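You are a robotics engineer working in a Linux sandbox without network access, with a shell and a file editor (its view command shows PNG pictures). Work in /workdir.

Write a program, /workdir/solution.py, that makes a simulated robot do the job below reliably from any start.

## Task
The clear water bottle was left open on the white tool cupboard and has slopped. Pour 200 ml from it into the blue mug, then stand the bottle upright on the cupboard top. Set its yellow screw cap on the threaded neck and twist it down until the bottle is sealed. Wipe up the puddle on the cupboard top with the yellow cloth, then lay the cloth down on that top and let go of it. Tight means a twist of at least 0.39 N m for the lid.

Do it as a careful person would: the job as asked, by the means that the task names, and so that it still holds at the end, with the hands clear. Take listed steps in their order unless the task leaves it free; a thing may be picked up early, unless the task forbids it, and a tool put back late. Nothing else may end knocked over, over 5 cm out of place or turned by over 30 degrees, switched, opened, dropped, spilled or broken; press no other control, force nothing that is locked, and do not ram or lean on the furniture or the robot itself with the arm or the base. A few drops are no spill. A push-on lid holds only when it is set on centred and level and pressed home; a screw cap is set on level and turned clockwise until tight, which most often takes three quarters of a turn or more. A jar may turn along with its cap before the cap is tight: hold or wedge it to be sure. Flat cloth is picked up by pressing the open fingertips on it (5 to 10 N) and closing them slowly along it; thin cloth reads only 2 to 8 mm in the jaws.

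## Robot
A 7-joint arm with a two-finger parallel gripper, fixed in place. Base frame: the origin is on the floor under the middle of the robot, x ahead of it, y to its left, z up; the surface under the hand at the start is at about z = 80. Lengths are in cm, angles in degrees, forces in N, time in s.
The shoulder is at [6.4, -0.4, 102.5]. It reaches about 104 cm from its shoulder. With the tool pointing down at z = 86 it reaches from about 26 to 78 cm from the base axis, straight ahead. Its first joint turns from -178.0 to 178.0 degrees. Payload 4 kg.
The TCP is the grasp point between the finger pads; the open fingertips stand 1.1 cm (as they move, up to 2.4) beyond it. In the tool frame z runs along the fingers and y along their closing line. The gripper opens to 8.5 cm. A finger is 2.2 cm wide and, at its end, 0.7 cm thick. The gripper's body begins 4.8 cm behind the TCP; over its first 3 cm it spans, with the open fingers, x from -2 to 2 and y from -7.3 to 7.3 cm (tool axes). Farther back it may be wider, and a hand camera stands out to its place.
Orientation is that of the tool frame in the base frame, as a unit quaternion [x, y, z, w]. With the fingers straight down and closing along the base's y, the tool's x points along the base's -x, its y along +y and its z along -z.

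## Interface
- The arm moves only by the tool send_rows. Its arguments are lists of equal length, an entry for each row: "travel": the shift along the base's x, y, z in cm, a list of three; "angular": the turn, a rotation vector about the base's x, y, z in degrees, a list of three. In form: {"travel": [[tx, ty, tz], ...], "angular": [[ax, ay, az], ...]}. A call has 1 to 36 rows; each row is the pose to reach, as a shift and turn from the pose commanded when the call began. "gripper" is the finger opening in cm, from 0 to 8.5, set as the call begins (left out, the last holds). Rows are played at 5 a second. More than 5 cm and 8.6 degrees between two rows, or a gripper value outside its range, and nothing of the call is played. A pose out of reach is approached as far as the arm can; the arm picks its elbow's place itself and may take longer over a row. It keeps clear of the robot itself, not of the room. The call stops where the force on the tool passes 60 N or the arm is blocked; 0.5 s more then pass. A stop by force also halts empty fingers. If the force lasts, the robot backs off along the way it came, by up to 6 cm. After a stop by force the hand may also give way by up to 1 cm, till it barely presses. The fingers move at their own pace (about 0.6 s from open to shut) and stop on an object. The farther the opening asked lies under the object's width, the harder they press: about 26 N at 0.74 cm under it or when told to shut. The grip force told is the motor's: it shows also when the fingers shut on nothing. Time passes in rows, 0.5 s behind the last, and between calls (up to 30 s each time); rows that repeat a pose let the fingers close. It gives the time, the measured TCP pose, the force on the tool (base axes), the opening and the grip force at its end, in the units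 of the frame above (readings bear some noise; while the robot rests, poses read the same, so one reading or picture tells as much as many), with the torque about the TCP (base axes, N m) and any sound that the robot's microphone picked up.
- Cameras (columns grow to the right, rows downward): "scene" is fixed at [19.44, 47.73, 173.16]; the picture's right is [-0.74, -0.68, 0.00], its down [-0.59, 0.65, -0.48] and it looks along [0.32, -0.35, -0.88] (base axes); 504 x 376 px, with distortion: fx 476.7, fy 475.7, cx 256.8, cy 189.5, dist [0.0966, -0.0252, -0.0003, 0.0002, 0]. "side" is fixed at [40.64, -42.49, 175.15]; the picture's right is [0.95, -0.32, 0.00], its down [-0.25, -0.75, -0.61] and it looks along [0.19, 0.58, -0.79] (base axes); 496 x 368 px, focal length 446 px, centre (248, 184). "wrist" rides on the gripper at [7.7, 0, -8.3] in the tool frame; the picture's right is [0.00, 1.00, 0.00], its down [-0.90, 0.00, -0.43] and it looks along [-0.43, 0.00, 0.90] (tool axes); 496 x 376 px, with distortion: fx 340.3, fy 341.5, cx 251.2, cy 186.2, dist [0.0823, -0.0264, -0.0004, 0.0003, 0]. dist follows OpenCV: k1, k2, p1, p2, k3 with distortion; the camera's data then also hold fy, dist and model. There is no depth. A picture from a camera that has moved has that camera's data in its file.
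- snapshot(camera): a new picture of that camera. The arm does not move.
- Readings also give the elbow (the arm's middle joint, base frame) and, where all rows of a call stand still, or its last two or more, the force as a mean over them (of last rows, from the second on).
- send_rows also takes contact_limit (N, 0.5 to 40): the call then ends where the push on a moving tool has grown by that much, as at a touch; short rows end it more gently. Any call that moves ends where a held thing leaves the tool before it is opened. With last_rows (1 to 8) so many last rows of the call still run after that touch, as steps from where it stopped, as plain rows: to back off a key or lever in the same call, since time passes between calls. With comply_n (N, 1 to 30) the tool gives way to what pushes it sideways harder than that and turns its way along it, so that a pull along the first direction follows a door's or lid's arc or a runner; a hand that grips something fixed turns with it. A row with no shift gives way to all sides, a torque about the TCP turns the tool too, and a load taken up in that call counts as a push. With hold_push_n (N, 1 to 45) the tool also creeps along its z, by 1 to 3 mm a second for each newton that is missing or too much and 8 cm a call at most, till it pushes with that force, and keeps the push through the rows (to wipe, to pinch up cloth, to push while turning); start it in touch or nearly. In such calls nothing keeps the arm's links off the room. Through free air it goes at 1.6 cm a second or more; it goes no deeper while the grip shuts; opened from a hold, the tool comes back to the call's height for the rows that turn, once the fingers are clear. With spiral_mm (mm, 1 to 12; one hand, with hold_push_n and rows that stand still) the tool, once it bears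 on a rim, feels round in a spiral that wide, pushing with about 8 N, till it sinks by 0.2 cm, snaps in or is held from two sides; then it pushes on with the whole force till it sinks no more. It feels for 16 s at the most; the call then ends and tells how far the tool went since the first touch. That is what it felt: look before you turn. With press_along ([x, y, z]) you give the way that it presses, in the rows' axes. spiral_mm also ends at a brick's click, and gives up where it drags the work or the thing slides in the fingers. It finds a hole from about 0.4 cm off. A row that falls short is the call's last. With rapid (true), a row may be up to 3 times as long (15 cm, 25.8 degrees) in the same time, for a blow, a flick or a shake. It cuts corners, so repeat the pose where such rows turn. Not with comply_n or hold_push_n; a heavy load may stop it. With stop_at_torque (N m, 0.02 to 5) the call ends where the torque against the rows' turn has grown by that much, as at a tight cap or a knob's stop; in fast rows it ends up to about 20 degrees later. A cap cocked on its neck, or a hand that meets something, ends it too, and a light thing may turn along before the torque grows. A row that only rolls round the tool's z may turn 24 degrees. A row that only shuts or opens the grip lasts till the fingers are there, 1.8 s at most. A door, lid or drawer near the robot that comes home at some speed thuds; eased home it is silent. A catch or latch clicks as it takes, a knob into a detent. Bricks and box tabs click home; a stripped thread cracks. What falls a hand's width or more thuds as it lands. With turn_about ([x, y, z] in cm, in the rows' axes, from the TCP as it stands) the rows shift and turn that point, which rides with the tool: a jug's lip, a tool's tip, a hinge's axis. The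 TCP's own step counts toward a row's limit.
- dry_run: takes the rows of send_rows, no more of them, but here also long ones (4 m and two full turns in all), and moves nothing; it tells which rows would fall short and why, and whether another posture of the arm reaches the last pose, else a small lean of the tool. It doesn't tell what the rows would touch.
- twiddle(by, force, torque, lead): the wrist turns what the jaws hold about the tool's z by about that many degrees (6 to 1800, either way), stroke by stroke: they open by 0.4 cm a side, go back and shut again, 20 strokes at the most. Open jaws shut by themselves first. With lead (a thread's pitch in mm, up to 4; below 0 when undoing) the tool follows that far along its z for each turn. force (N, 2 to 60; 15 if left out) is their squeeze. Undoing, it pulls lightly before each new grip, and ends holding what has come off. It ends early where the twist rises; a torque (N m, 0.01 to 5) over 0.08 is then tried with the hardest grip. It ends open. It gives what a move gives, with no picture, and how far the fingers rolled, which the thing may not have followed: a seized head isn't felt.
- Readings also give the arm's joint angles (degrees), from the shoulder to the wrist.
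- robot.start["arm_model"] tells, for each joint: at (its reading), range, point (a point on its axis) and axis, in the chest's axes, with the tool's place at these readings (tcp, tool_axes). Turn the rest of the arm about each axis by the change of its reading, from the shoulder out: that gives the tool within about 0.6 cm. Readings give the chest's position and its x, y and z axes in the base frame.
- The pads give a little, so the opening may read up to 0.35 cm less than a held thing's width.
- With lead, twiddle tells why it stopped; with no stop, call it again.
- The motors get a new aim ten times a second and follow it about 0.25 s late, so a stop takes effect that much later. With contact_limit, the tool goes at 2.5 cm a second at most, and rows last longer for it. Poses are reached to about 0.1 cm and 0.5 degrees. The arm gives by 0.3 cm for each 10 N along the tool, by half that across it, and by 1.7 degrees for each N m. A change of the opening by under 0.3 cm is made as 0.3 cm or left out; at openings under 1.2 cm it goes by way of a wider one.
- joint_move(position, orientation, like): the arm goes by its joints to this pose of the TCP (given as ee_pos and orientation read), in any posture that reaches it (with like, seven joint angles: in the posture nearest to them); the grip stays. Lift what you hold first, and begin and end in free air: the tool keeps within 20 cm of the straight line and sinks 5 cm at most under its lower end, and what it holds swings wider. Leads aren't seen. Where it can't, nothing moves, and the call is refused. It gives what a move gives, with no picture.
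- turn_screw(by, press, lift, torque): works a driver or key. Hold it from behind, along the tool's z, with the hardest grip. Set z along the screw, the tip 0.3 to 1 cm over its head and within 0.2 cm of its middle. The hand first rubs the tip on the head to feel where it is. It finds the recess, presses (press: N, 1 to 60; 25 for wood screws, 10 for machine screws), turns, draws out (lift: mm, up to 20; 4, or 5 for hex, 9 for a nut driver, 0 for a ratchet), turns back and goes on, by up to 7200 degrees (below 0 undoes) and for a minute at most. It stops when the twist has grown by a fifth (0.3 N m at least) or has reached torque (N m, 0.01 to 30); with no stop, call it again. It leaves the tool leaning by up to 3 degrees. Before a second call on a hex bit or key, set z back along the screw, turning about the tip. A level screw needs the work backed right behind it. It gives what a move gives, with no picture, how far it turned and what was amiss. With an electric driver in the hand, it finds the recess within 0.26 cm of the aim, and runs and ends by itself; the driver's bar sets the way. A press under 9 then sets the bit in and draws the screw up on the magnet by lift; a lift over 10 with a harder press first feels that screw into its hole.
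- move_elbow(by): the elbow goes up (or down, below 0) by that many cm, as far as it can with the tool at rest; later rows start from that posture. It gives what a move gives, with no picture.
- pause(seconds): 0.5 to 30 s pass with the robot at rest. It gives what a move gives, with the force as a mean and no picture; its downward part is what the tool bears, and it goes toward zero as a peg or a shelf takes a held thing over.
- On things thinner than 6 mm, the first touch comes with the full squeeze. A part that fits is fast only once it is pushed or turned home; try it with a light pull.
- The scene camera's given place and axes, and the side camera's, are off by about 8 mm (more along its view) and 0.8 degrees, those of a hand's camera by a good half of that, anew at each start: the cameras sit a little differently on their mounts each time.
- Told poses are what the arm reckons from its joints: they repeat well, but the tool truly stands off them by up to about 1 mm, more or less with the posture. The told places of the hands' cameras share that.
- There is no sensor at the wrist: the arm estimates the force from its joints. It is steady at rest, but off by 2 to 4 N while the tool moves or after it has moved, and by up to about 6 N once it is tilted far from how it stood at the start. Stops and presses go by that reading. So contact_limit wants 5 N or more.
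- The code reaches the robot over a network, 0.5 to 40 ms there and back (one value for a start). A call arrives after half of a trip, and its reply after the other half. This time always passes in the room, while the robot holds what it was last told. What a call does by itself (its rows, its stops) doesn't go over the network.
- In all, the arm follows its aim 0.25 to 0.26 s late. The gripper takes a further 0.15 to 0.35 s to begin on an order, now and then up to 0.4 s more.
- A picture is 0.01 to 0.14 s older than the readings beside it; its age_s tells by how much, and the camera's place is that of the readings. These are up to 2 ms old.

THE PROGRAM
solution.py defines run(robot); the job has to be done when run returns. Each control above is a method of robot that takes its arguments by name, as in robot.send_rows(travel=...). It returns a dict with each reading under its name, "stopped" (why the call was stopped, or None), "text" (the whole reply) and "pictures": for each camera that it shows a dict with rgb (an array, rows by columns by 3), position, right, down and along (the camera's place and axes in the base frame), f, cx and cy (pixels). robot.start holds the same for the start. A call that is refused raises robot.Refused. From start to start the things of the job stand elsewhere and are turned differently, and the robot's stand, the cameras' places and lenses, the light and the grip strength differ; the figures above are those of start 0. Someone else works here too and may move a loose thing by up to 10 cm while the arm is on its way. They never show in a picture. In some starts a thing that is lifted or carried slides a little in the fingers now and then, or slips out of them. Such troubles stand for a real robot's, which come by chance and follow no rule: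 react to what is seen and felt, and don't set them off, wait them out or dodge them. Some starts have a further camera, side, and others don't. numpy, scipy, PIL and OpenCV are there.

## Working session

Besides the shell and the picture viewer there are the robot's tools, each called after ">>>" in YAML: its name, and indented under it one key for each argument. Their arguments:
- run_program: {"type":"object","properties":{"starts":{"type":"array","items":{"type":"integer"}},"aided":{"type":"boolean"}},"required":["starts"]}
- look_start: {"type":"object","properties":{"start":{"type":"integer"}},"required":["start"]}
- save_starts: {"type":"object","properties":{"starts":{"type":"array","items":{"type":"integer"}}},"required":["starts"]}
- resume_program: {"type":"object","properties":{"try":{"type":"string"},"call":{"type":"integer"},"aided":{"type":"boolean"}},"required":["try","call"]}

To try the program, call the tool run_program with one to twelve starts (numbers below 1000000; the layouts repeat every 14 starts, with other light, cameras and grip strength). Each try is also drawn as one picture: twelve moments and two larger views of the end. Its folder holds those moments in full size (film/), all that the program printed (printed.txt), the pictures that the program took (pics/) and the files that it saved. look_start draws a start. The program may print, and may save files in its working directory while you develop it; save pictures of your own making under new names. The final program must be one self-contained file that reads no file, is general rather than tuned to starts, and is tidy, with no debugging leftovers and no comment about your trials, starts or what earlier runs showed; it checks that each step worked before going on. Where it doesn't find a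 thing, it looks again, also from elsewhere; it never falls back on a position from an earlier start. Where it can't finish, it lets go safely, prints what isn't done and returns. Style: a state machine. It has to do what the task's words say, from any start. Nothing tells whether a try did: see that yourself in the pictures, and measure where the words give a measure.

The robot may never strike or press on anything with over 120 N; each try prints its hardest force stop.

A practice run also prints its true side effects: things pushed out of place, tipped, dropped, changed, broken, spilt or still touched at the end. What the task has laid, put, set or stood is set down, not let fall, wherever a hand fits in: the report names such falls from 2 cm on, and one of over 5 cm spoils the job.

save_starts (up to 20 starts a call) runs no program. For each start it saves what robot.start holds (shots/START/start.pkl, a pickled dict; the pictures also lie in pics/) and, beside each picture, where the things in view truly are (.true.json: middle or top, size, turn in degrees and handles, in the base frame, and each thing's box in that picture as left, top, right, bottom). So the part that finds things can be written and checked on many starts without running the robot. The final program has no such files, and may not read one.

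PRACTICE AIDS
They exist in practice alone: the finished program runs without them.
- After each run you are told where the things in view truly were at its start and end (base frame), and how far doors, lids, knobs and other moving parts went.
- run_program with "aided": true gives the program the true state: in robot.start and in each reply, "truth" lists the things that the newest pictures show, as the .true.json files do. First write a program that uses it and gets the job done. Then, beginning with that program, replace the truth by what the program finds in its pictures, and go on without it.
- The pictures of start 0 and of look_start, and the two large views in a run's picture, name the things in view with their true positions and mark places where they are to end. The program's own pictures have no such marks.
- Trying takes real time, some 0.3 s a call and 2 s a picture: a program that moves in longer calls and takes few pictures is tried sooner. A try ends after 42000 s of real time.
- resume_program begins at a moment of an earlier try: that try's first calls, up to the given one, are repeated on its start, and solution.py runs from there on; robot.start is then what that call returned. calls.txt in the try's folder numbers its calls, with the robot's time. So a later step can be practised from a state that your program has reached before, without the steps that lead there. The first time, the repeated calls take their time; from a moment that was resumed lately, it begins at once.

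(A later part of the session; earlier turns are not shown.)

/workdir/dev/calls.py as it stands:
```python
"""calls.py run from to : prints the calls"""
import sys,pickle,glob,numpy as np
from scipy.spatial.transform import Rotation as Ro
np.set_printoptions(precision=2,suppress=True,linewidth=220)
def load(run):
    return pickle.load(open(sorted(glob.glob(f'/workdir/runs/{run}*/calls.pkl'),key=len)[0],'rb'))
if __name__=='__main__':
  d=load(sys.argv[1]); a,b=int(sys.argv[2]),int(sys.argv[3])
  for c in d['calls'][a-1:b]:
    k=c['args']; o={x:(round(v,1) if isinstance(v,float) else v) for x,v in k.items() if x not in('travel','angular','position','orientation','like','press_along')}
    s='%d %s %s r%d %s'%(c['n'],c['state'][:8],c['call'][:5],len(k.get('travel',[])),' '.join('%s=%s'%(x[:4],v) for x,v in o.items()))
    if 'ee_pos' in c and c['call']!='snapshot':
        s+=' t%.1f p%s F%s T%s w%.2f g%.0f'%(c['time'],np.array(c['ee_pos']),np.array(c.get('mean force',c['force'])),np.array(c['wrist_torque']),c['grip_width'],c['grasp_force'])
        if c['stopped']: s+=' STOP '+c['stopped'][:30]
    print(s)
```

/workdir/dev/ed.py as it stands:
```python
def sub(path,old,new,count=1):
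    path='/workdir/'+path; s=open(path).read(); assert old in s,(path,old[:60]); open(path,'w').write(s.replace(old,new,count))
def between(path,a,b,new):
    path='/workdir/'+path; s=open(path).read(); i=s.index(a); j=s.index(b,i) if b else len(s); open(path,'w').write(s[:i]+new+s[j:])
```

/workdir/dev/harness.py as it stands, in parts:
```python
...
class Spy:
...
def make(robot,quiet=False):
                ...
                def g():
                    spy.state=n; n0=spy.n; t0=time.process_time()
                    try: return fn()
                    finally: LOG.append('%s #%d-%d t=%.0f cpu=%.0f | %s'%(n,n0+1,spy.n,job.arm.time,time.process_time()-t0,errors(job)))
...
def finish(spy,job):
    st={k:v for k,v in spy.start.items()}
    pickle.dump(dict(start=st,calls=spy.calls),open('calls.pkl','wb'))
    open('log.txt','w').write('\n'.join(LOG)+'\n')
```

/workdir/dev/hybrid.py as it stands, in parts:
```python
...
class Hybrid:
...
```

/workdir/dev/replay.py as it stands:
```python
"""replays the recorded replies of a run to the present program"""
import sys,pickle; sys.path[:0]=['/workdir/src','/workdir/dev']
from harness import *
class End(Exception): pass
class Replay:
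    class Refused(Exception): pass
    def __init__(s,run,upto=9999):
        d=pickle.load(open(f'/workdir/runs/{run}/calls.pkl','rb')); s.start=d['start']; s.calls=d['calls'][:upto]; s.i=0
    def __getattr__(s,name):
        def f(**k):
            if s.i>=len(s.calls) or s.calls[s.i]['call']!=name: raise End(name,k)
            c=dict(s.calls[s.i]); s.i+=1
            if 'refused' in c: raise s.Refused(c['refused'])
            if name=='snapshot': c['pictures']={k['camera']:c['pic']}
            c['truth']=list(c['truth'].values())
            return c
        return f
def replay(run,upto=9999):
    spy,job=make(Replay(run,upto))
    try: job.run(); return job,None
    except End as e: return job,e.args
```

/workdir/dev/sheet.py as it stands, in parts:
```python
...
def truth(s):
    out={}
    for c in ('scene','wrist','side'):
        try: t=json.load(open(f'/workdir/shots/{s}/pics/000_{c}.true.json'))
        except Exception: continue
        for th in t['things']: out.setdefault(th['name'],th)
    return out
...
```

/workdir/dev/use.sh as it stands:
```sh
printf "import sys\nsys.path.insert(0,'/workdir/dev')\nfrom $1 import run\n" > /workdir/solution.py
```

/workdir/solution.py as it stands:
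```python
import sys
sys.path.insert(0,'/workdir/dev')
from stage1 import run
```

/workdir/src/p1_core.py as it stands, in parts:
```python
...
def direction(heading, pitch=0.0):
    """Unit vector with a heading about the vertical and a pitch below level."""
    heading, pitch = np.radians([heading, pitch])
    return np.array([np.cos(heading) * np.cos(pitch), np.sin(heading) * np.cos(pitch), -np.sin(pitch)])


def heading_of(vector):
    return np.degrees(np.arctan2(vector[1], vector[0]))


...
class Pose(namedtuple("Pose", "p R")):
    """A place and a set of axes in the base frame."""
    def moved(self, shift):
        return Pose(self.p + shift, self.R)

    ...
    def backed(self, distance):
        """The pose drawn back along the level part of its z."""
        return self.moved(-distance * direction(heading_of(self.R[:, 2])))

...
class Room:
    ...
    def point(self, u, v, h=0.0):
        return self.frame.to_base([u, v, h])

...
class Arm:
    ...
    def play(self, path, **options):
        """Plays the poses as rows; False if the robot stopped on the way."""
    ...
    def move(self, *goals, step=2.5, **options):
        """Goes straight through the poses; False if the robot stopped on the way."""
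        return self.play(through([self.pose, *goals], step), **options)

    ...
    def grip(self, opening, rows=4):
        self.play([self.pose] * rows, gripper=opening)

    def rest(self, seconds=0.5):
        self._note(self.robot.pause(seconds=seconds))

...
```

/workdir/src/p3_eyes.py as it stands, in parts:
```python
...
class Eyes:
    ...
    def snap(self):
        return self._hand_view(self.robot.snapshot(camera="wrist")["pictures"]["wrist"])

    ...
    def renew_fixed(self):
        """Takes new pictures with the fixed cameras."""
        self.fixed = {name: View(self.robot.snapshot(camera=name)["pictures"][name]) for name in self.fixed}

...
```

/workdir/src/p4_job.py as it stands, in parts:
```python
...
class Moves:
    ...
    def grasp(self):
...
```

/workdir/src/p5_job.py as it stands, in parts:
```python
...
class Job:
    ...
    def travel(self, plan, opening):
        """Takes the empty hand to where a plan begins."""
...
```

```bash
cd /workdir; python3 - <<'E'
import sys; sys.path[:0]=['/workdir/dev','/workdir/src']
from calls import load
cs=load('049_start5')['calls']
print(cs[-1]['truth']['lid']); print(cs[-1]['truth']['water bottle']); print({k:v for k,v in cs[210].items() if k not in('truth','args')})
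E
cat dev/exp_tw.py; cat dev/exp_rub.py; cat dev/hybrid.py; head -c 600 dev/exp1[0-6].py | head -120
```

```text
{'name': 'lid', 'centre': [63.2, 29.6, 101.0], 'size': [3.2, 3.2, 1.3], 'yaw': 5.0, 'tilt': 0, 'foot_top_z': [100.4, 101.7]}
{'name': 'water bottle', 'centre': [63.2, 29.6, 90.6], 'size': [6.4, 6.4, 21.3], 'yaw': -131.0, 'tilt': 0, 'foot_top_z': [80.0, 101.3]}
{'stopped': None, 'time': 333.3, 'ee_pos': [57.84, 29.98, 98.82], 'orientation': [0.853, 0.155, 0.498, 0.021], 'force': [-16.4, -2.3, 23.0], 'mean force': [-14.82, -2.16, 20.59], 'wrist_torque': [0.0, 0.39, 0.37], 'grip_width': 3.12, 'grasp_force': 30.9, 'joint angles': [89.9, 40.7, 65.9, 120.4, 8.3, -12.8, -37.5], 'elbow': [6.9, 27.91, 134.01], "joints allow a turn about the tool's z of": [220.0, -330.0], 'chest position': [-0.08, -0.03, 102.48], 'chest axes': [[1.0, 0.0, 0.0009], [0.0, 1.0, 0.0002], [-0.0009, -0.0002, 1.0]], 'n': 211, 'call': 'send_rows', 'state': 'twist_in_corner'}
from hybrid import *
def run(robot):
    spy,job=make(Hybrid('032_start0',98,robot)); arm=job.arm
    def twist(on_axis,down,squeeze):
        r0=rel(spy); print('rel0',r0)
        def rep(tag):
            job.eyes.snap(); ax=arm.pose.R@down
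            print(tag,'rel %.1f'%(rel(spy)+161),'bot',spy.truth['water bottle']['yaw'],'P %.1f T %.2f w %.2f'%(-arm.force@ax,-arm.torque@ax,arm.width),'cap',arm.pose.to_local(spy.truth['lid']['centre']),'adv %.2f'%((arm.pose.p-p0)@ax))
        p0=arm.pose.p; rep('start')
        for push in (20,23,26,29,32):
            arm.press(push,arm.pose.R@down,rows=12); rep('push %d'%push)
            for i in range(2):
                ax=arm.pose.R@down
                arm.press(push,ax,arc(arm.pose,ax,18,arm.pose.to_base(on_axis),2.0)); rep('   tw')
            job.unload(arm.pose.R@down); ax=arm.pose.R@down
            arm.play(arc(arm.pose,ax,-36,arm.pose.to_base(on_axis),4.0)); rep('   back')
    job.twist=twist; job.take_cloth=None
    try: job.run()
    finally:
        finish(spy,job); print('final rel',rel(spy)+161)
from harness import *
def run(robot):
    spy=Spy(robot); arm=Arm(spy)
    lid=np.array(spy.truth['lid']['centre']); in_hand=arm.pose.to_local(lid-0.65*UP)
    R0=arm.pose.R; heading=heading_of(R0[:,2]); fw=direction(heading); side=np.cross(UP,fw)
    b0=np.array(spy.truth['water bottle']['centre']); B=np.array([fw,side,UP])
    def over(p,h): return Pose(at_height(p,h)-R0@in_hand,R0)
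    out=open('rub.txt','w')
    def report(tag):
        l,b=spy.truth['lid'],spy.truth['water bottle']; u=B@(arm.pose.to_base(in_hand)-b0)
        print(tag,'t %.1f'%arm.time,'at',u[:2],'h %.2f'%(u[2]+b0[2]-80),'lid',B@(l['centre']-b0),l['tilt'],'bot',B@(b['centre']-b0),b['tilt'],b['yaw'],'F',B@arm.force,'rel %.0f'%rel(spy),arm.stopped,file=out,flush=True)
        return u[2]+b0[2]-80
    aim=b0-0.1*fw+0.22*side
    near=over(aim,BOTTLE_HEIGHT+0.5); arm.move(near,near); arm.touch(-1.5*UP,step=0.15,limit=5); report('rim')
    r=spy.send_rows(travel=[[0,0,0]]*6,angular=[[0,0,0]]*6,hold_push_n=8,press_along=[0,0,-1],spiral_mm=4); arm._note(r); print([x for x in r['text'].split('\n') if 'went' in x or 'spiral' in x],file=out)
    if report('spiral')<21: return
    arm.move(near,near); report('up'); arm.touch(-1.5*UP,step=0.15,limit=5); report('rim')
    n=np.arange(1,120); ang=np.sqrt(2*n*0.04*2*np.pi/0.09); rad=0.09*ang/(2*np.pi); turn=7.5*(np.abs((n+3)%12-6)-3)
    for i in range(0,108,12):
        h=arm.pose.to_base(in_hand)[2]-TOP
        rows=[]
        for k in range(i,i+12):
            p=at_height(aim+rad[k]*direction(np.degrees(ang[k])),h); rows.append(over(p,h).turned(UP,turn[k],p))
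        arm.press(7,-UP,rows)
        if report('rub %d r=%.2f'%(i,rad[k]))<21: break
"""replays the first calls of a run, then goes on with the live robot (for resume_program)"""
from replay import *
class Hybrid:
    def __init__(s,run,n,live):
        s.rep=Replay(run,n); s.live=live; s.start=s.rep.start; s.Refused=live.Refused; s.rep.Refused=live.Refused; s.n=n
    def __getattr__(s,name):
        return getattr(s.rep if s.rep.i<s.n else s.live,name)
==> dev/exp10.py <==
from exp8 import *
def rep(a,tag):
    a.snap(); t=a.truth; l,b=t['lid'],t['water bottle']
    print(tag,'F',np.round(c.R.T@a.F,1),'Tz',a.T[2],'w',a.w,'| lid',l['yaw'],c.L(l['centre'])[:2],'bot',b['yaw'],c.L(b['centre'])[:2],b['tilt'],'rel',(b['yaw']-l['yaw']+66)%360,(a.last['stopped'] or '')[:60],a.last.get('sound',''))
def run(robot):
    a=Arm(robot); unload(a)
    a.grip(4.6,3); a.go(a.p+5*Z)
    p,R=capgrip(np.r_[58.6,30.1,80],40); jgo(a,p-6*R[:,2],R); a.go(p,step=1.5); a.grip(0,5); a.go(a.p+Z,step=.5)
    p,R=capgrip(c.P(-8.1,8,0.6),40); a.go(p,R,step=1.5,astep=4); a.go(a.p-1.2*Z,step=.2
==> dev/exp11.py <==
from exp8 import *
def rep(a,tag):
    a.snap(); t=a.truth; l,b=t['lid'],t['water bottle']
    print(tag,'F',np.round(c.R.T@a.F,1),'Tt %.2f'%(-a.T@a.R[:,2]),'w',a.w,'| cap in tool',np.round(a.R.T@(l['centre']-a.p),1),'bot',np.round(c.L(b['centre']),1),b['tilt'],'rel',(b['yaw']-l['yaw']+66)%360,(a.last['stopped'] or '')[:40],a.last.get('sound',''))
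def run(robot):
    a=Arm(robot); unload(a); unload(a)
    a.grip(4.4,3); turn(a,-70,20); a.go(np.r_[58.6,30.1,102.95],down(-145),astep=8); a.grip(0,5); rep(a,'grip')
    d=head(-135); o=np.r_[58.6,30.1,80]+2.5*d; n=np.cross(Z,d); p0,R0=a.p,a.R
    a
==> dev/exp12.py <==
from exp11 import *
def ang(a,name,al):
    y=np.radians(a.truth[name]['yaw']); h=np.array([np.cos(y),np.sin(y),0]); ax=unit(np.array(a.truth['lid']['centre'])-a.truth['water bottle']['centre'])
    x=h-Z*(h@ax)/ax[2]; x=a.R.T@x; return np.degrees(np.arctan2(x[1],x[0]))
def run(robot):
    a=Arm(robot); unload(a); unload(a)
    a.grip(4.4,3); turn(a,-70,20); a.go(np.r_[58.6,30.1,102.8],down(-155),astep=8); a.grip(0,5); rep(a,'grip')
    d=head(-135); o=np.r_[58.6,30.1,80]+2.5*d; n=np.cross(Z,d); p0,R0=a.p,a.R
    a.rows([turn_about(p0,R0,o,rot(n,2.5*i)) for i in range(1,17)]); pt=a.p
    a.go(
==> dev/exp13.py <==
from exp8 import *
def rep(a,tag):
    a.snap(); t=a.truth; l,b=t['lid'],t['water bottle']; K=np.array(l['centre']); B=np.array(b['centre']); foot=c.L(B+(B-K)*10.65/10.4)
    print(tag,'F',np.round(c.R.T@a.F,1),'Tz',a.T[2],'w',a.w,'| lid',l['yaw'],np.round(a.R.T@(K-a.p),1),'bot',b['yaw'],np.round(foot[:2],1),b['tilt'],'rel',(b['yaw']-l['yaw']+66)%360,(a.last['stopped'] or '')[:30],a.last.get('sound',''))
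def run(robot):
    a=Arm(robot); unload(a)
    a.grip(4.6,3); a.go(a.p+5*Z)
    p,R=capgrip(np.r_[58.6,30.1,80],40); jgo(a,p-6*R[:,2],R); a.go(p,step=1.5); a.grip(0,5); a.go(a.p+Z,step=.5)
  
==> dev/exp14.py <==
from lib import *
def run(robot):
    a=Arm(robot); k=Kin(robot.start); c=Cup(a.truth['tool cupboard top'])
    R=frame(-Z,-c.u); p=c.P(-4,-4.6,2.6)
    q,er=ikup(k,p+14*Z,R); jmove(a,p+14*Z,R,q); a.go(p+4*Z,gripper=6); a.go(p,step=1); o=[]
    for w in (2.8,2.5,0):
        a.grip(w,6); o.append((a.w,a.last['grasp_force']))
    a.grip(6,3); a.go(p+5*Z)
    for i in range(2): a.grip(0,6); o.append((a.w,a.last['grasp_force']))
    print('GRIP',o)

==> dev/exp15.py <==
from exp3 import *
def cl(a,tag,cam='scene'):
    a.snap(cam); t=a.truth['microfibre cloth']; print(tag,'p',c.L(a.p),'F',a.F,'w',a.w,'cloth',c.L(t['centre']),t.get('top_z'),t.get('lies_open'),[list(np.round(c.L(p)).astype(int).tolist()) for p in t.get('own_corners',[])],(a.last['stopped'] or '')[:40])
def run(robot):
    a=Arm(robot); R=down(-90); p=c.P(-24.2,-7.3)
    jgo(a,p+12*Z,R); a.go(p+3*Z,gripper=6.5); a.go(p,step=.2,contact_limit=5); cl(a,'touch')
    a.rows([(a.p,a.R)]*5,hold_push_n=7)
    for w in (5.2,3.9,2.6,1.3,0): a.rows([(a.p,a.R)]*4,hold_push_n=7,gripper=w); print(w,a.w,a.F,a.
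==> dev/exp16.py <==
from exp15 import *
def run(robot):
    a=Arm(robot); q=c.P(8.5,-9.5); p=c.P(-24.2,-7.3)
    a.go(q+20*Z-8*c.u,down(-90),step=2); a.go(q+5.5*Z-8*c.u,step=1.5); a.go(a.p-4*Z,step=.2,contact_limit=5); cl(a,'down')
    a.rows([(a.p,a.R)]*5,hold_push_n=6)
    for i,pts in enumerate([[(-8,0),(3,0)],[(3,0),(3,3),(-6,3)],[(-6,3),(-6,-3),(3,-3)],[(3,-3),(3,0),(-8,0)]]):
        z=a.p[2]; P=[]
        for s,e in zip(pts,pts[1:]):
            n=int(np.ceil(np.hypot(e[0]-s[0],e[1]-s[1])/.8)); P+=[np.array(s)+(np.array(e)-s)*j/n for j in range(1,n+1)]
        a.rows([(np.r_[(q+c.D(*x))[:2],z],a.R) for x i
```

```bash
cd /workdir; cat dev/replay.py; sed -n '190,228p' runs/049_start5/calls.txt | cut -c1-150
cat > dev/exp_leak.py <<'E'
from hybrid import *
def leak(job,spy):
    arm,moves,room=job.arm,job.moves,job.room
    plan=moves.grasp(); moves.grip_pitch,opening=plan.detail
    job.travel(plan,opening); g=plan.path[-1]
    arm.move(g.backed(5.5)); arm.move(g,g,step=1.2); arm.grip(5.0,rows=5)
    arm.move(g.moved(2*UP),g.moved(2*UP).backed(6)); 
    up=Pose(room.point(-20,-2,24),g.R); arm.move(up)
    ax=direction(heading_of(g.R[:,2])); s=1 if arm.joints[6]>0 else -1
    arm.play(arc(up,ax,s*140,up.p)); o=[]
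    for i in range(6):
        arm.rest(4); o.append(arm.force[2])
    job.eyes.renew_fixed(); job.eyes.snap()
    print('Fz',o,'tilt',spy.truth['water bottle']['tilt'])
def run(robot):
    spy,job=make(Hybrid('049_start5',196,robot))
    def tighten_cap(): leak(job,spy)
    job.tighten_cap=tighten_cap
    try: job.run()
    finally: finish(spy,job)
E
sh dev/use.sh exp_leak
```

```text
"""replays the recorded replies of a run to the present program"""
import sys,pickle; sys.path[:0]=['/workdir/src','/workdir/dev']
from harness import *
class End(Exception): pass
class Replay:
    class Refused(Exception): pass
    def __init__(s,run,upto=9999):
        d=pickle.load(open(f'/workdir/runs/{run}/calls.pkl','rb')); s.start=d['start']; s.calls=d['calls'][:upto]; s.i=0
    def __getattr__(s,name):
        def f(**k):
            if s.i>=len(s.calls) or s.calls[s.i]['call']!=name: raise End(name,k)
            c=dict(s.calls[s.i]); s.i+=1
            if 'refused' in c: raise s.Refused(c['refused'])
            if name=='snapshot': c['pictures']={k['camera']:c['pic']}
            c['truth']=list(c['truth'].values())
            return c
        return f
def replay(run,upto=9999):
    spy,job=make(Replay(run,upto))
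    try: job.run(); return job,None
    except End as e: return job,e.args
190 285.9 s send_rows
191 286.8 s send_rows
192 287.9 s send_rows
193 291.8 s send_rows
194 293.1 s send_rows
195 294.7 s send_rows
196 294.7 s snapshot
197 299.8 s joint_move
198 299.8 s snapshot
199 301.9 s send_rows
200 303.8 s send_rows
201 304.9 s send_rows
202 306.4 s send_rows
203 309.4 s send_rows
204 314.5 s send_rows
205 319.6 s send_rows
206 322.5 s send_rows
207 324.8 s send_rows
208 327.1 s send_rows
209 328.1 s send_rows
210 330.4 s send_rows
211 333.3 s send_rows
212 335.6 s send_rows
213 337.9 s send_rows
214 338.9 s send_rows
215 341.2 s send_rows
216 344.1 s send_rows
217 346.4 s send_rows
218 348.7 s send_rows
219 349.7 s send_rows
220 355.7 s send_rows
221 360.1 s send_rows
222 361.6 s send_rows
223 363.9 s send_rows
224 365.4 s send_rows
225 365.5 s snapshot
226 372.4 s joint_move
227 373.7 s send_rows
228 373.7 s snapshot
```

>>> resume_program:
  try: "049_start5"
  call: 196
  aided: true

```text
start 5: the program ran to its end; ended at 363 s after 20 calls; force stops 0; side effects: water bottle tipped; water bottle is still touched; picture: runs/050_start5/film.png
truly, at the start (base frame, cm): water bottle middle [59.0, 33.6, 90.6], turned 63.0 degrees; mug middle [51.3, 46.3, 84.7], turned -18.0 degrees; tool cupboard top top [64.8, 11.0, 80.0], turned -45.0 degrees; microfibre cloth middle [42.5, 23.0, 80.3], its own corners [[58.9, 22.7, 80.5], [43.4, 38.9, 80.3], [27.0, 23.4, 80.4], [42.4, 7.2, 80.3]], 100% lying open
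truly, at the end (base frame, cm): water bottle middle [49.4, 23.8, 103.9], turned -106.0 degrees; mug middle [51.3, 46.3, 84.7], turned -18.0 degrees; tool cupboard top top [64.8, 11.0, 80.0], turned -45.0 degrees; microfibre cloth middle [42.5, 23.0, 80.3], its own corners [[58.9, 22.7, 80.5], [43.4, 38.9, 80.3], [27.0, 23.4, 80.4], [42.4, 7.2, 80.3]], 100% lying open; lid middle [43.4, 27.0, 96.0], turned 100.0 degrees; top left parts cabinet drawer middle [72.5, 18.2, 103.4], slid to 0.0 (shut 0.0, open 12.5); middle left parts cabinet drawer middle [72.5, 18.2, 93.7], slid to 0.0 (shut 0.0, open 12.5); nut middle [71.7, 15.6, 91.3], turned -110.0 degrees; bottom left parts cabinet drawer middle [72.5, 18.2, 84.0], slid to 0.0 (shut 0.0, open 12.5); top second parts cabinet drawer middle [79.4, 11.3, 103.4], slid to 0.0 (shut 0.0, open 12.5); nut middle [71.7, 15.6, 81.6], turned -110.0 degrees; middle second parts cabinet drawer middle [79.4, 11.3, 93.7], slid to 0.0 (shut 0.0, open 12.5); washer middle [78.6, 8.8, 91.0], turned -110.0 degrees; bottom second parts cabinet drawer middle [79.4, 11.3, 84.0], slid to 0.0 (shut 0.0, open 12.5); washer middle [78.6, 8.8, 81.3], turned -110.0 degrees; top third parts cabinet drawer middle [86.2, 4.4, 103.4], slid to 0.0 (shut 0.0, open 12.5)
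truly, parts that move: top left parts cabinet drawer slides from 0 (shut) to 125 (open) mm: 0 at the start, 0 to 0 on the way, 0 at the end; middle left parts cabinet drawer slides from 0 (shut) to 125 (open) mm: 0 at the start, 0 to 0 on the way, 0 at the end; top second parts cabinet drawer slides from 0 (shut) to 125 (open) mm: 0 at the start, 0 to 0 on the way, 0 at the end; middle second parts cabinet drawer slides from 0 (shut) to 125 (open) mm: 0 at the start, 0 to 0 on the way, 0 at the end; top third parts cabinet drawer slides from 0 (shut) to 125 (open) mm: 0 at the start, 0 to 0 on the way, 0 at the end; bottom left parts cabinet drawer slides from 0 (shut) to 125 (open) mm: 0 at the start, 0 to 0 on the way, 0 at the end; middle third parts cabinet drawer slides from 0 (shut) to 125 (open) mm: 0 at the start, 0 to 0 on the way, 0 at the end; bottom second parts cabinet drawer slides from 0 (shut) to 125 (open) mm: 0 at the start, 0 to 0 on the way, 0 at the end
The mug holds 198 ml.
Fz [np.float64(1.52), np.float64(1.54), np.float64(1.56), np.float64(1.59), np.float64(1.61), np.float64(1.61)] tilt 140
Not done: seal the bottle, wipe up the puddle, lay the cloth down.
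```

View /workdir/runs/050_start5/film.png

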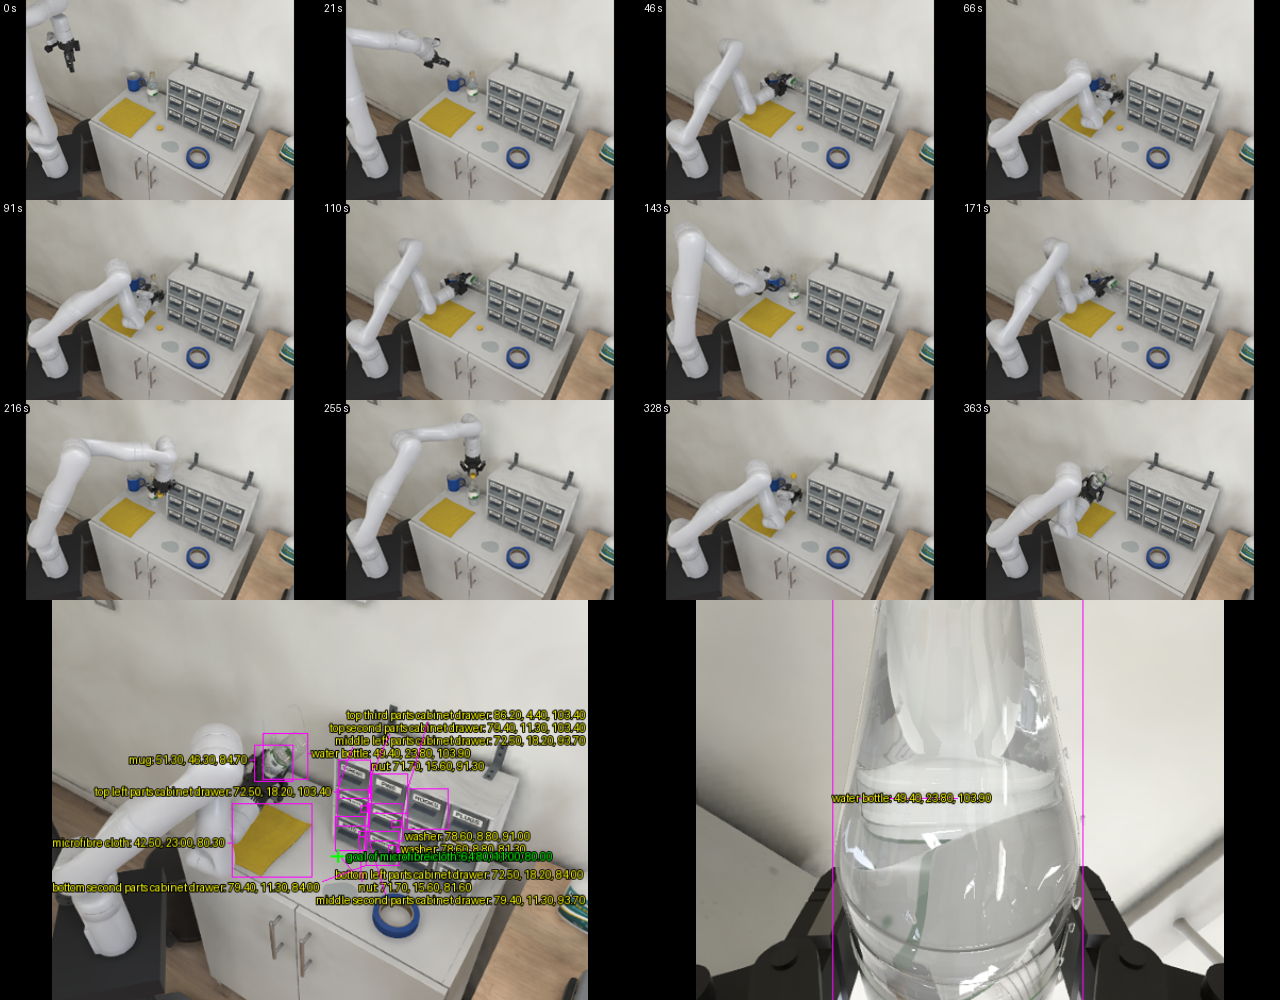

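```bash
cd /workdir; ls runs/050_start5 runs/050_start5/pics | head -40
```

```text
runs/050_start5:
calls.pkl
calls.txt
film
film.png
log.txt
pics
printed.txt
solution.py

runs/050_start5/pics:
230_wrist.json
230_wrist.png
251_scene.json
251_scene.png
252_side.json
252_side.png
253_wrist.json
253_wrist.png
```

```bash
cd /workdir; python3 - <<'E'
import sys; sys.path.insert(0,'dev')
from ed import *
sub('dev/exp_leak.py',"up=Pose(room.point(-20,-2,24),g.R); arm.move(up)","up=Pose(room.point(-20,-2,20),g.R); arm.move(up)")
sub('dev/exp_leak.py',"s=1 if arm.joints[6]>0 else -1","s=1 if arm.joints[6]>0 else -1; print(s,arm.joints)")
sub('dev/exp_leak.py',"""    for i in range(6):
        arm.rest(4); o.append(arm.force[2])""","""    for i in range(8):
        arm.rest(20); o.append(float(arm.force[2]))""")
E
```

```text
(no output)
```

>>> resume_program:
  try: "049_start5"
  call: 196
  aided: true

```text
start 5: the program ran to its end; ended at 500 s after 22 calls; force stops 0; side effects: water bottle tipped; water bottle is still touched; picture: runs/051_start5/film.png
truly, at the start (base frame, cm): water bottle middle [59.0, 33.6, 90.6], turned 63.0 degrees; mug middle [51.3, 46.3, 84.7], turned -18.0 degrees; tool cupboard top top [64.8, 11.0, 80.0], turned -45.0 degrees; microfibre cloth middle [42.5, 23.0, 80.3], its own corners [[58.9, 22.7, 80.5], [43.4, 38.9, 80.3], [27.0, 23.4, 80.4], [42.4, 7.2, 80.3]], 100% lying open
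truly, at the end (base frame, cm): water bottle middle [49.4, 23.9, 99.9], turned -106.0 degrees; mug middle [51.3, 46.3, 84.7], turned -18.0 degrees; tool cupboard top top [64.8, 11.0, 80.0], turned -45.0 degrees; microfibre cloth middle [42.5, 23.0, 80.3], its own corners [[58.9, 22.7, 80.5], [43.4, 38.9, 80.3], [27.0, 23.4, 80.4], [42.4, 7.2, 80.3]], 100% lying open; lid middle [43.6, 27.1, 92.0], turned 99.0 degrees; top left parts cabinet drawer middle [72.5, 18.2, 103.4], slid to 0.0 (shut 0.0, open 12.5); middle left parts cabinet drawer middle [72.5, 18.2, 93.7], slid to 0.0 (shut 0.0, open 12.5); nut middle [71.7, 15.6, 91.3], turned -110.0 degrees; bottom left parts cabinet drawer middle [72.5, 18.2, 84.0], slid to 0.0 (shut 0.0, open 12.5); nut middle [71.7, 15.6, 81.6], turned -110.0 degrees; top second parts cabinet drawer middle [79.4, 11.3, 103.4], slid to 0.0 (shut 0.0, open 12.5); middle second parts cabinet drawer middle [79.4, 11.3, 93.7], slid to 0.0 (shut 0.0, open 12.5); washer middle [78.6, 8.8, 91.0], turned -110.0 degrees; bottom second parts cabinet drawer middle [79.4, 11.3, 84.0], slid to 0.0 (shut 0.0, open 12.5); washer middle [78.6, 8.8, 81.3], turned -110.0 degrees; top third parts cabinet drawer middle [86.2, 4.4, 103.4], slid to 0.0 (shut 0.0, open 12.5)
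truly, parts that move: top left parts cabinet drawer slides from 0 (shut) to 125 (open) mm: 0 at the start, 0 to 0 on the way, 0 at the end; middle left parts cabinet drawer slides from 0 (shut) to 125 (open) mm: 0 at the start, 0 to 0 on the way, 0 at the end; top second parts cabinet drawer slides from 0 (shut) to 125 (open) mm: 0 at the start, 0 to 0 on the way, 0 at the end; bottom left parts cabinet drawer slides from 0 (shut) to 125 (open) mm: 0 at the start, 0 to 0 on the way, 0 at the end; middle second parts cabinet drawer slides from 0 (shut) to 125 (open) mm: 0 at the start, 0 to 0 on the way, 0 at the end; bottom second parts cabinet drawer slides from 0 (shut) to 125 (open) mm: 0 at the start, 0 to 0 on the way, 0 at the end; top third parts cabinet drawer slides from 0 (shut) to 125 (open) mm: 0 at the start, 0 to 0 on the way, 0 at the end; top right parts cabinet drawer slides from 0 (shut) to 125 (open) mm: 0 at the start, 0 to 0 on the way, 0 at the end
The mug holds 198 ml.
-1 [ -9.   36.1  -3.6 136.7  68.7 -75.3  -6.1]
Fz [0.81, 0.85, 0.84, 0.84, 0.86, 0.9, 0.9, 0.92] tilt 140
Not done: seal the bottle, wipe up the puddle, lay the cloth down.
```

```bash
cd /workdir; for r in runs/0[0-2]*; do echo "== $r $(grep -o 'from exp[a-z0-9_]*' $r/solution.py)"; done | tr '\n' ' '; echo; cat dev/exp8.py dev/exp9.py dev/exp10.py | cut -c1-260
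```

```text
== runs/002_start0  == runs/003_start0 from exp1 == runs/004_start0 from exp1 == runs/005_start0 from exp1 == runs/006_start0 from exp1 == runs/007_start0 from exp2 == runs/008_start0 from exp2 == runs/009_start0 from exp3 == runs/010_start0 from exp3 == runs/011_start0 from exp4 == runs/012_start0 from exp4 == runs/013_start0 from exp5 == runs/014_start0 from exp6 == runs/015_start0 from exp7 == runs/016_start0 from exp8 == runs/017_start0 from exp9 == runs/017_start1 from exp9 == runs/017_start14 from exp9 == runs/017_start2 from exp9 == runs/017_start28 from exp9 == runs/017_start3 from exp9 == runs/017_start4 from exp9 == runs/017_start5 from exp9 == runs/017_start6 from exp9 == runs/017_start7 from exp9 == runs/017_start8 from exp9 == runs/017_start9 from exp9 == runs/018_start0 from exp10 == runs/019_start0 from exp11 == runs/020_start0 from exp12 == runs/021_start0 from exp13 == runs/022_start14 from exp14 == runs/022_start3 from exp14 == runs/022_start4 from exp14 == runs/022_start7 from exp14 == runs/023_start0 from exp12 == runs/024_start0 from exp15 == runs/025_start0 from exp15 == runs/026_start0 from exp16 == runs/027_start0  == runs/027_start1  == runs/027_start2  == runs/027_start3  == runs/028_start0  == runs/028_start1  == runs/028_start2  == runs/028_start4  == runs/028_start5  == runs/028_start6  == runs/028_start7  == runs/028_start8  == runs/029_start0  
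from exp3 import *
def head(phi): return c.D(np.sin(np.radians(phi)),np.cos(np.radians(phi)))
def rep(a,tag):
    a.snap(); t=a.truth; l,b=t['lid'],t['water bottle']
    print(tag,'p',c.L(a.p),'F',c.R.T@a.F,'Tz',a.T[2],'w',a.w,a.last['grasp_force'],'| lid',c.L(l['centre']),'bottle',b['yaw'],c.L(b['centre']),b['tilt'],'rel',(b['yaw']-l['yaw']+66)%360,(a.last['stopped'] or '')[:60],a.last.get('sound',''))
def capgrip(foot,phi,pitch=45):
    R=side(c,phi,pitch); return foot+Z*20.55+R[:,0]*1.1-R[:,2]*0.3,R
def turn_about(p,R,o,Q): return o+Q@(p-o),Q@R
def unload(a,ax=Z):
    for i in range(4):
        if a.F@ax<3: break
        a.rows([(a.p+ax*0.05*(a.F@ax),a.R)]*3)
def trial(a,spot,alpha,lean,N,phi=45,tw=36):
    p,R=capgrip(c.P(spot[0],spot[1],1),phi); a.go(p,R,step=1.5,astep=4)
    a.go(a.p-1.6*Z,step=.2,contact_limit=5); rep(a,'down')
    foot=c.P(*spot); d=head(lean); Q=rot(np.cross(Z,d),alpha); o=foot+2.5*d; p0,R0=a.p,a.R
    n=max(2,int(alpha/2)); a.rows([turn_about(p0,R0,o,rot(np.cross(Z,d),alpha*i/n)) for i in range(1,n+1)]); rep(a,'tilted')
    ax=Q@Z; ctr=o+Q@(foot-o)
    a.rows([(a.p,a.R)]*12,hold_push_n=N,press_along=list(-ax)); rep(a,'push')
    for j in range(tw//12):
        a.rows([turn_about(a.p,a.R,ctr,rot(-ax,2*i)) for i in range(1,7)],hold_push_n=N,press_along=list(-ax)); T=[a.T@ax]
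        for i in range(3): a.pause(.5); T.append(a.T@ax)
        rep(a,'  twist %s'%np.round(T,2))
    unload(a,ax); p0,R0=a.p,a.R
    a.rows([turn_about(p0,R0,o,rot(np.cross(Z,d),-alpha*i/n)) for i in range(1,n+1)]); rep(a,'upright')
    a.go(a.p+Z-0.5*c.u,step=.5)
def run(robot):
    a=Arm(robot); unload(a)
    a.grip(4.6,3); a.go(a.p+5*Z)
    p,R=capgrip(np.r_[58.6,30.1,80],45); jgo(a,p-6*R[:,2],R); a.go(p,step=1.5); a.grip(0,5); rep(a,'grip'); a.go(a.p+Z,step=.5)
    trial(a,(-8.3,8),8,-150,20)
    trial(a,(-8.3,8),20,-130,20)
    a.snap('scene')
from lib import *
def run(robot):
    a=Arm(robot); o=[]
    for w in (0,):
        a.grip(w,6); o.append((a.w,a.last['grasp_force']))
    print('GRIP',o)
from exp8 import *
def rep(a,tag):
    a.snap(); t=a.truth; l,b=t['lid'],t['water bottle']
    print(tag,'F',np.round(c.R.T@a.F,1),'Tz',a.T[2],'w',a.w,'| lid',l['yaw'],c.L(l['centre'])[:2],'bot',b['yaw'],c.L(b['centre'])[:2],b['tilt'],'rel',(b['yaw']-l['yaw']+66)%360,(a.last['stopped'] or '')[:60],a.last.get('sound',''))
def run(robot):
    a=Arm(robot); unload(a)
    a.grip(4.6,3); a.go(a.p+5*Z)
    p,R=capgrip(np.r_[58.6,30.1,80],40); jgo(a,p-6*R[:,2],R); a.go(p,step=1.5); a.grip(0,5); a.go(a.p+Z,step=.5)
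    p,R=capgrip(c.P(-8.1,8,0.6),40); a.go(p,R,step=1.5,astep=4); a.go(a.p-1.2*Z,step=.2,contact_limit=5); rep(a,'down')
    a.grip(4.4,3); a.go(a.p+3*Z); a.grip(2.3,4); rep(a,'over')
    K=np.array(a.truth['lid']['centre']); K[2]=101.7; p=K-2.35*R[:,2]+1.1*R[:,0]
    a.go(p+.5*Z,R); rep(a,'base'); a.go(p-.5*Z,step=.15,contact_limit=6); rep(a,'touch %.2f'%(a.p-p)[2])
    a.rows([(a.p,a.R)]*20,hold_push_n=45,press_along=[0,0,-1]); rep(a,'push')
    for j in range(7):
        K=a.p+2.35*a.R[:,2]-1.1*a.R[:,0]; sh=c.u*(0.12 if j>1 else 0)
        a.rows([(lambda q:(q[0]+sh*min(1,i/2),q[1]))(turn_about(a.p,a.R,K,rot(-Z,1.5*i))) for i in range(1,6)],hold_push_n=45,press_along=[0,0,-1]); rep(a,' twist')
    T=[a.T[2]]
    for i in range(5): a.pause(1.5); T.append(a.T[2])
    print(T); unload(a); a.go(a.p+2*Z); rep(a,'off'); a.snap('scene')
```

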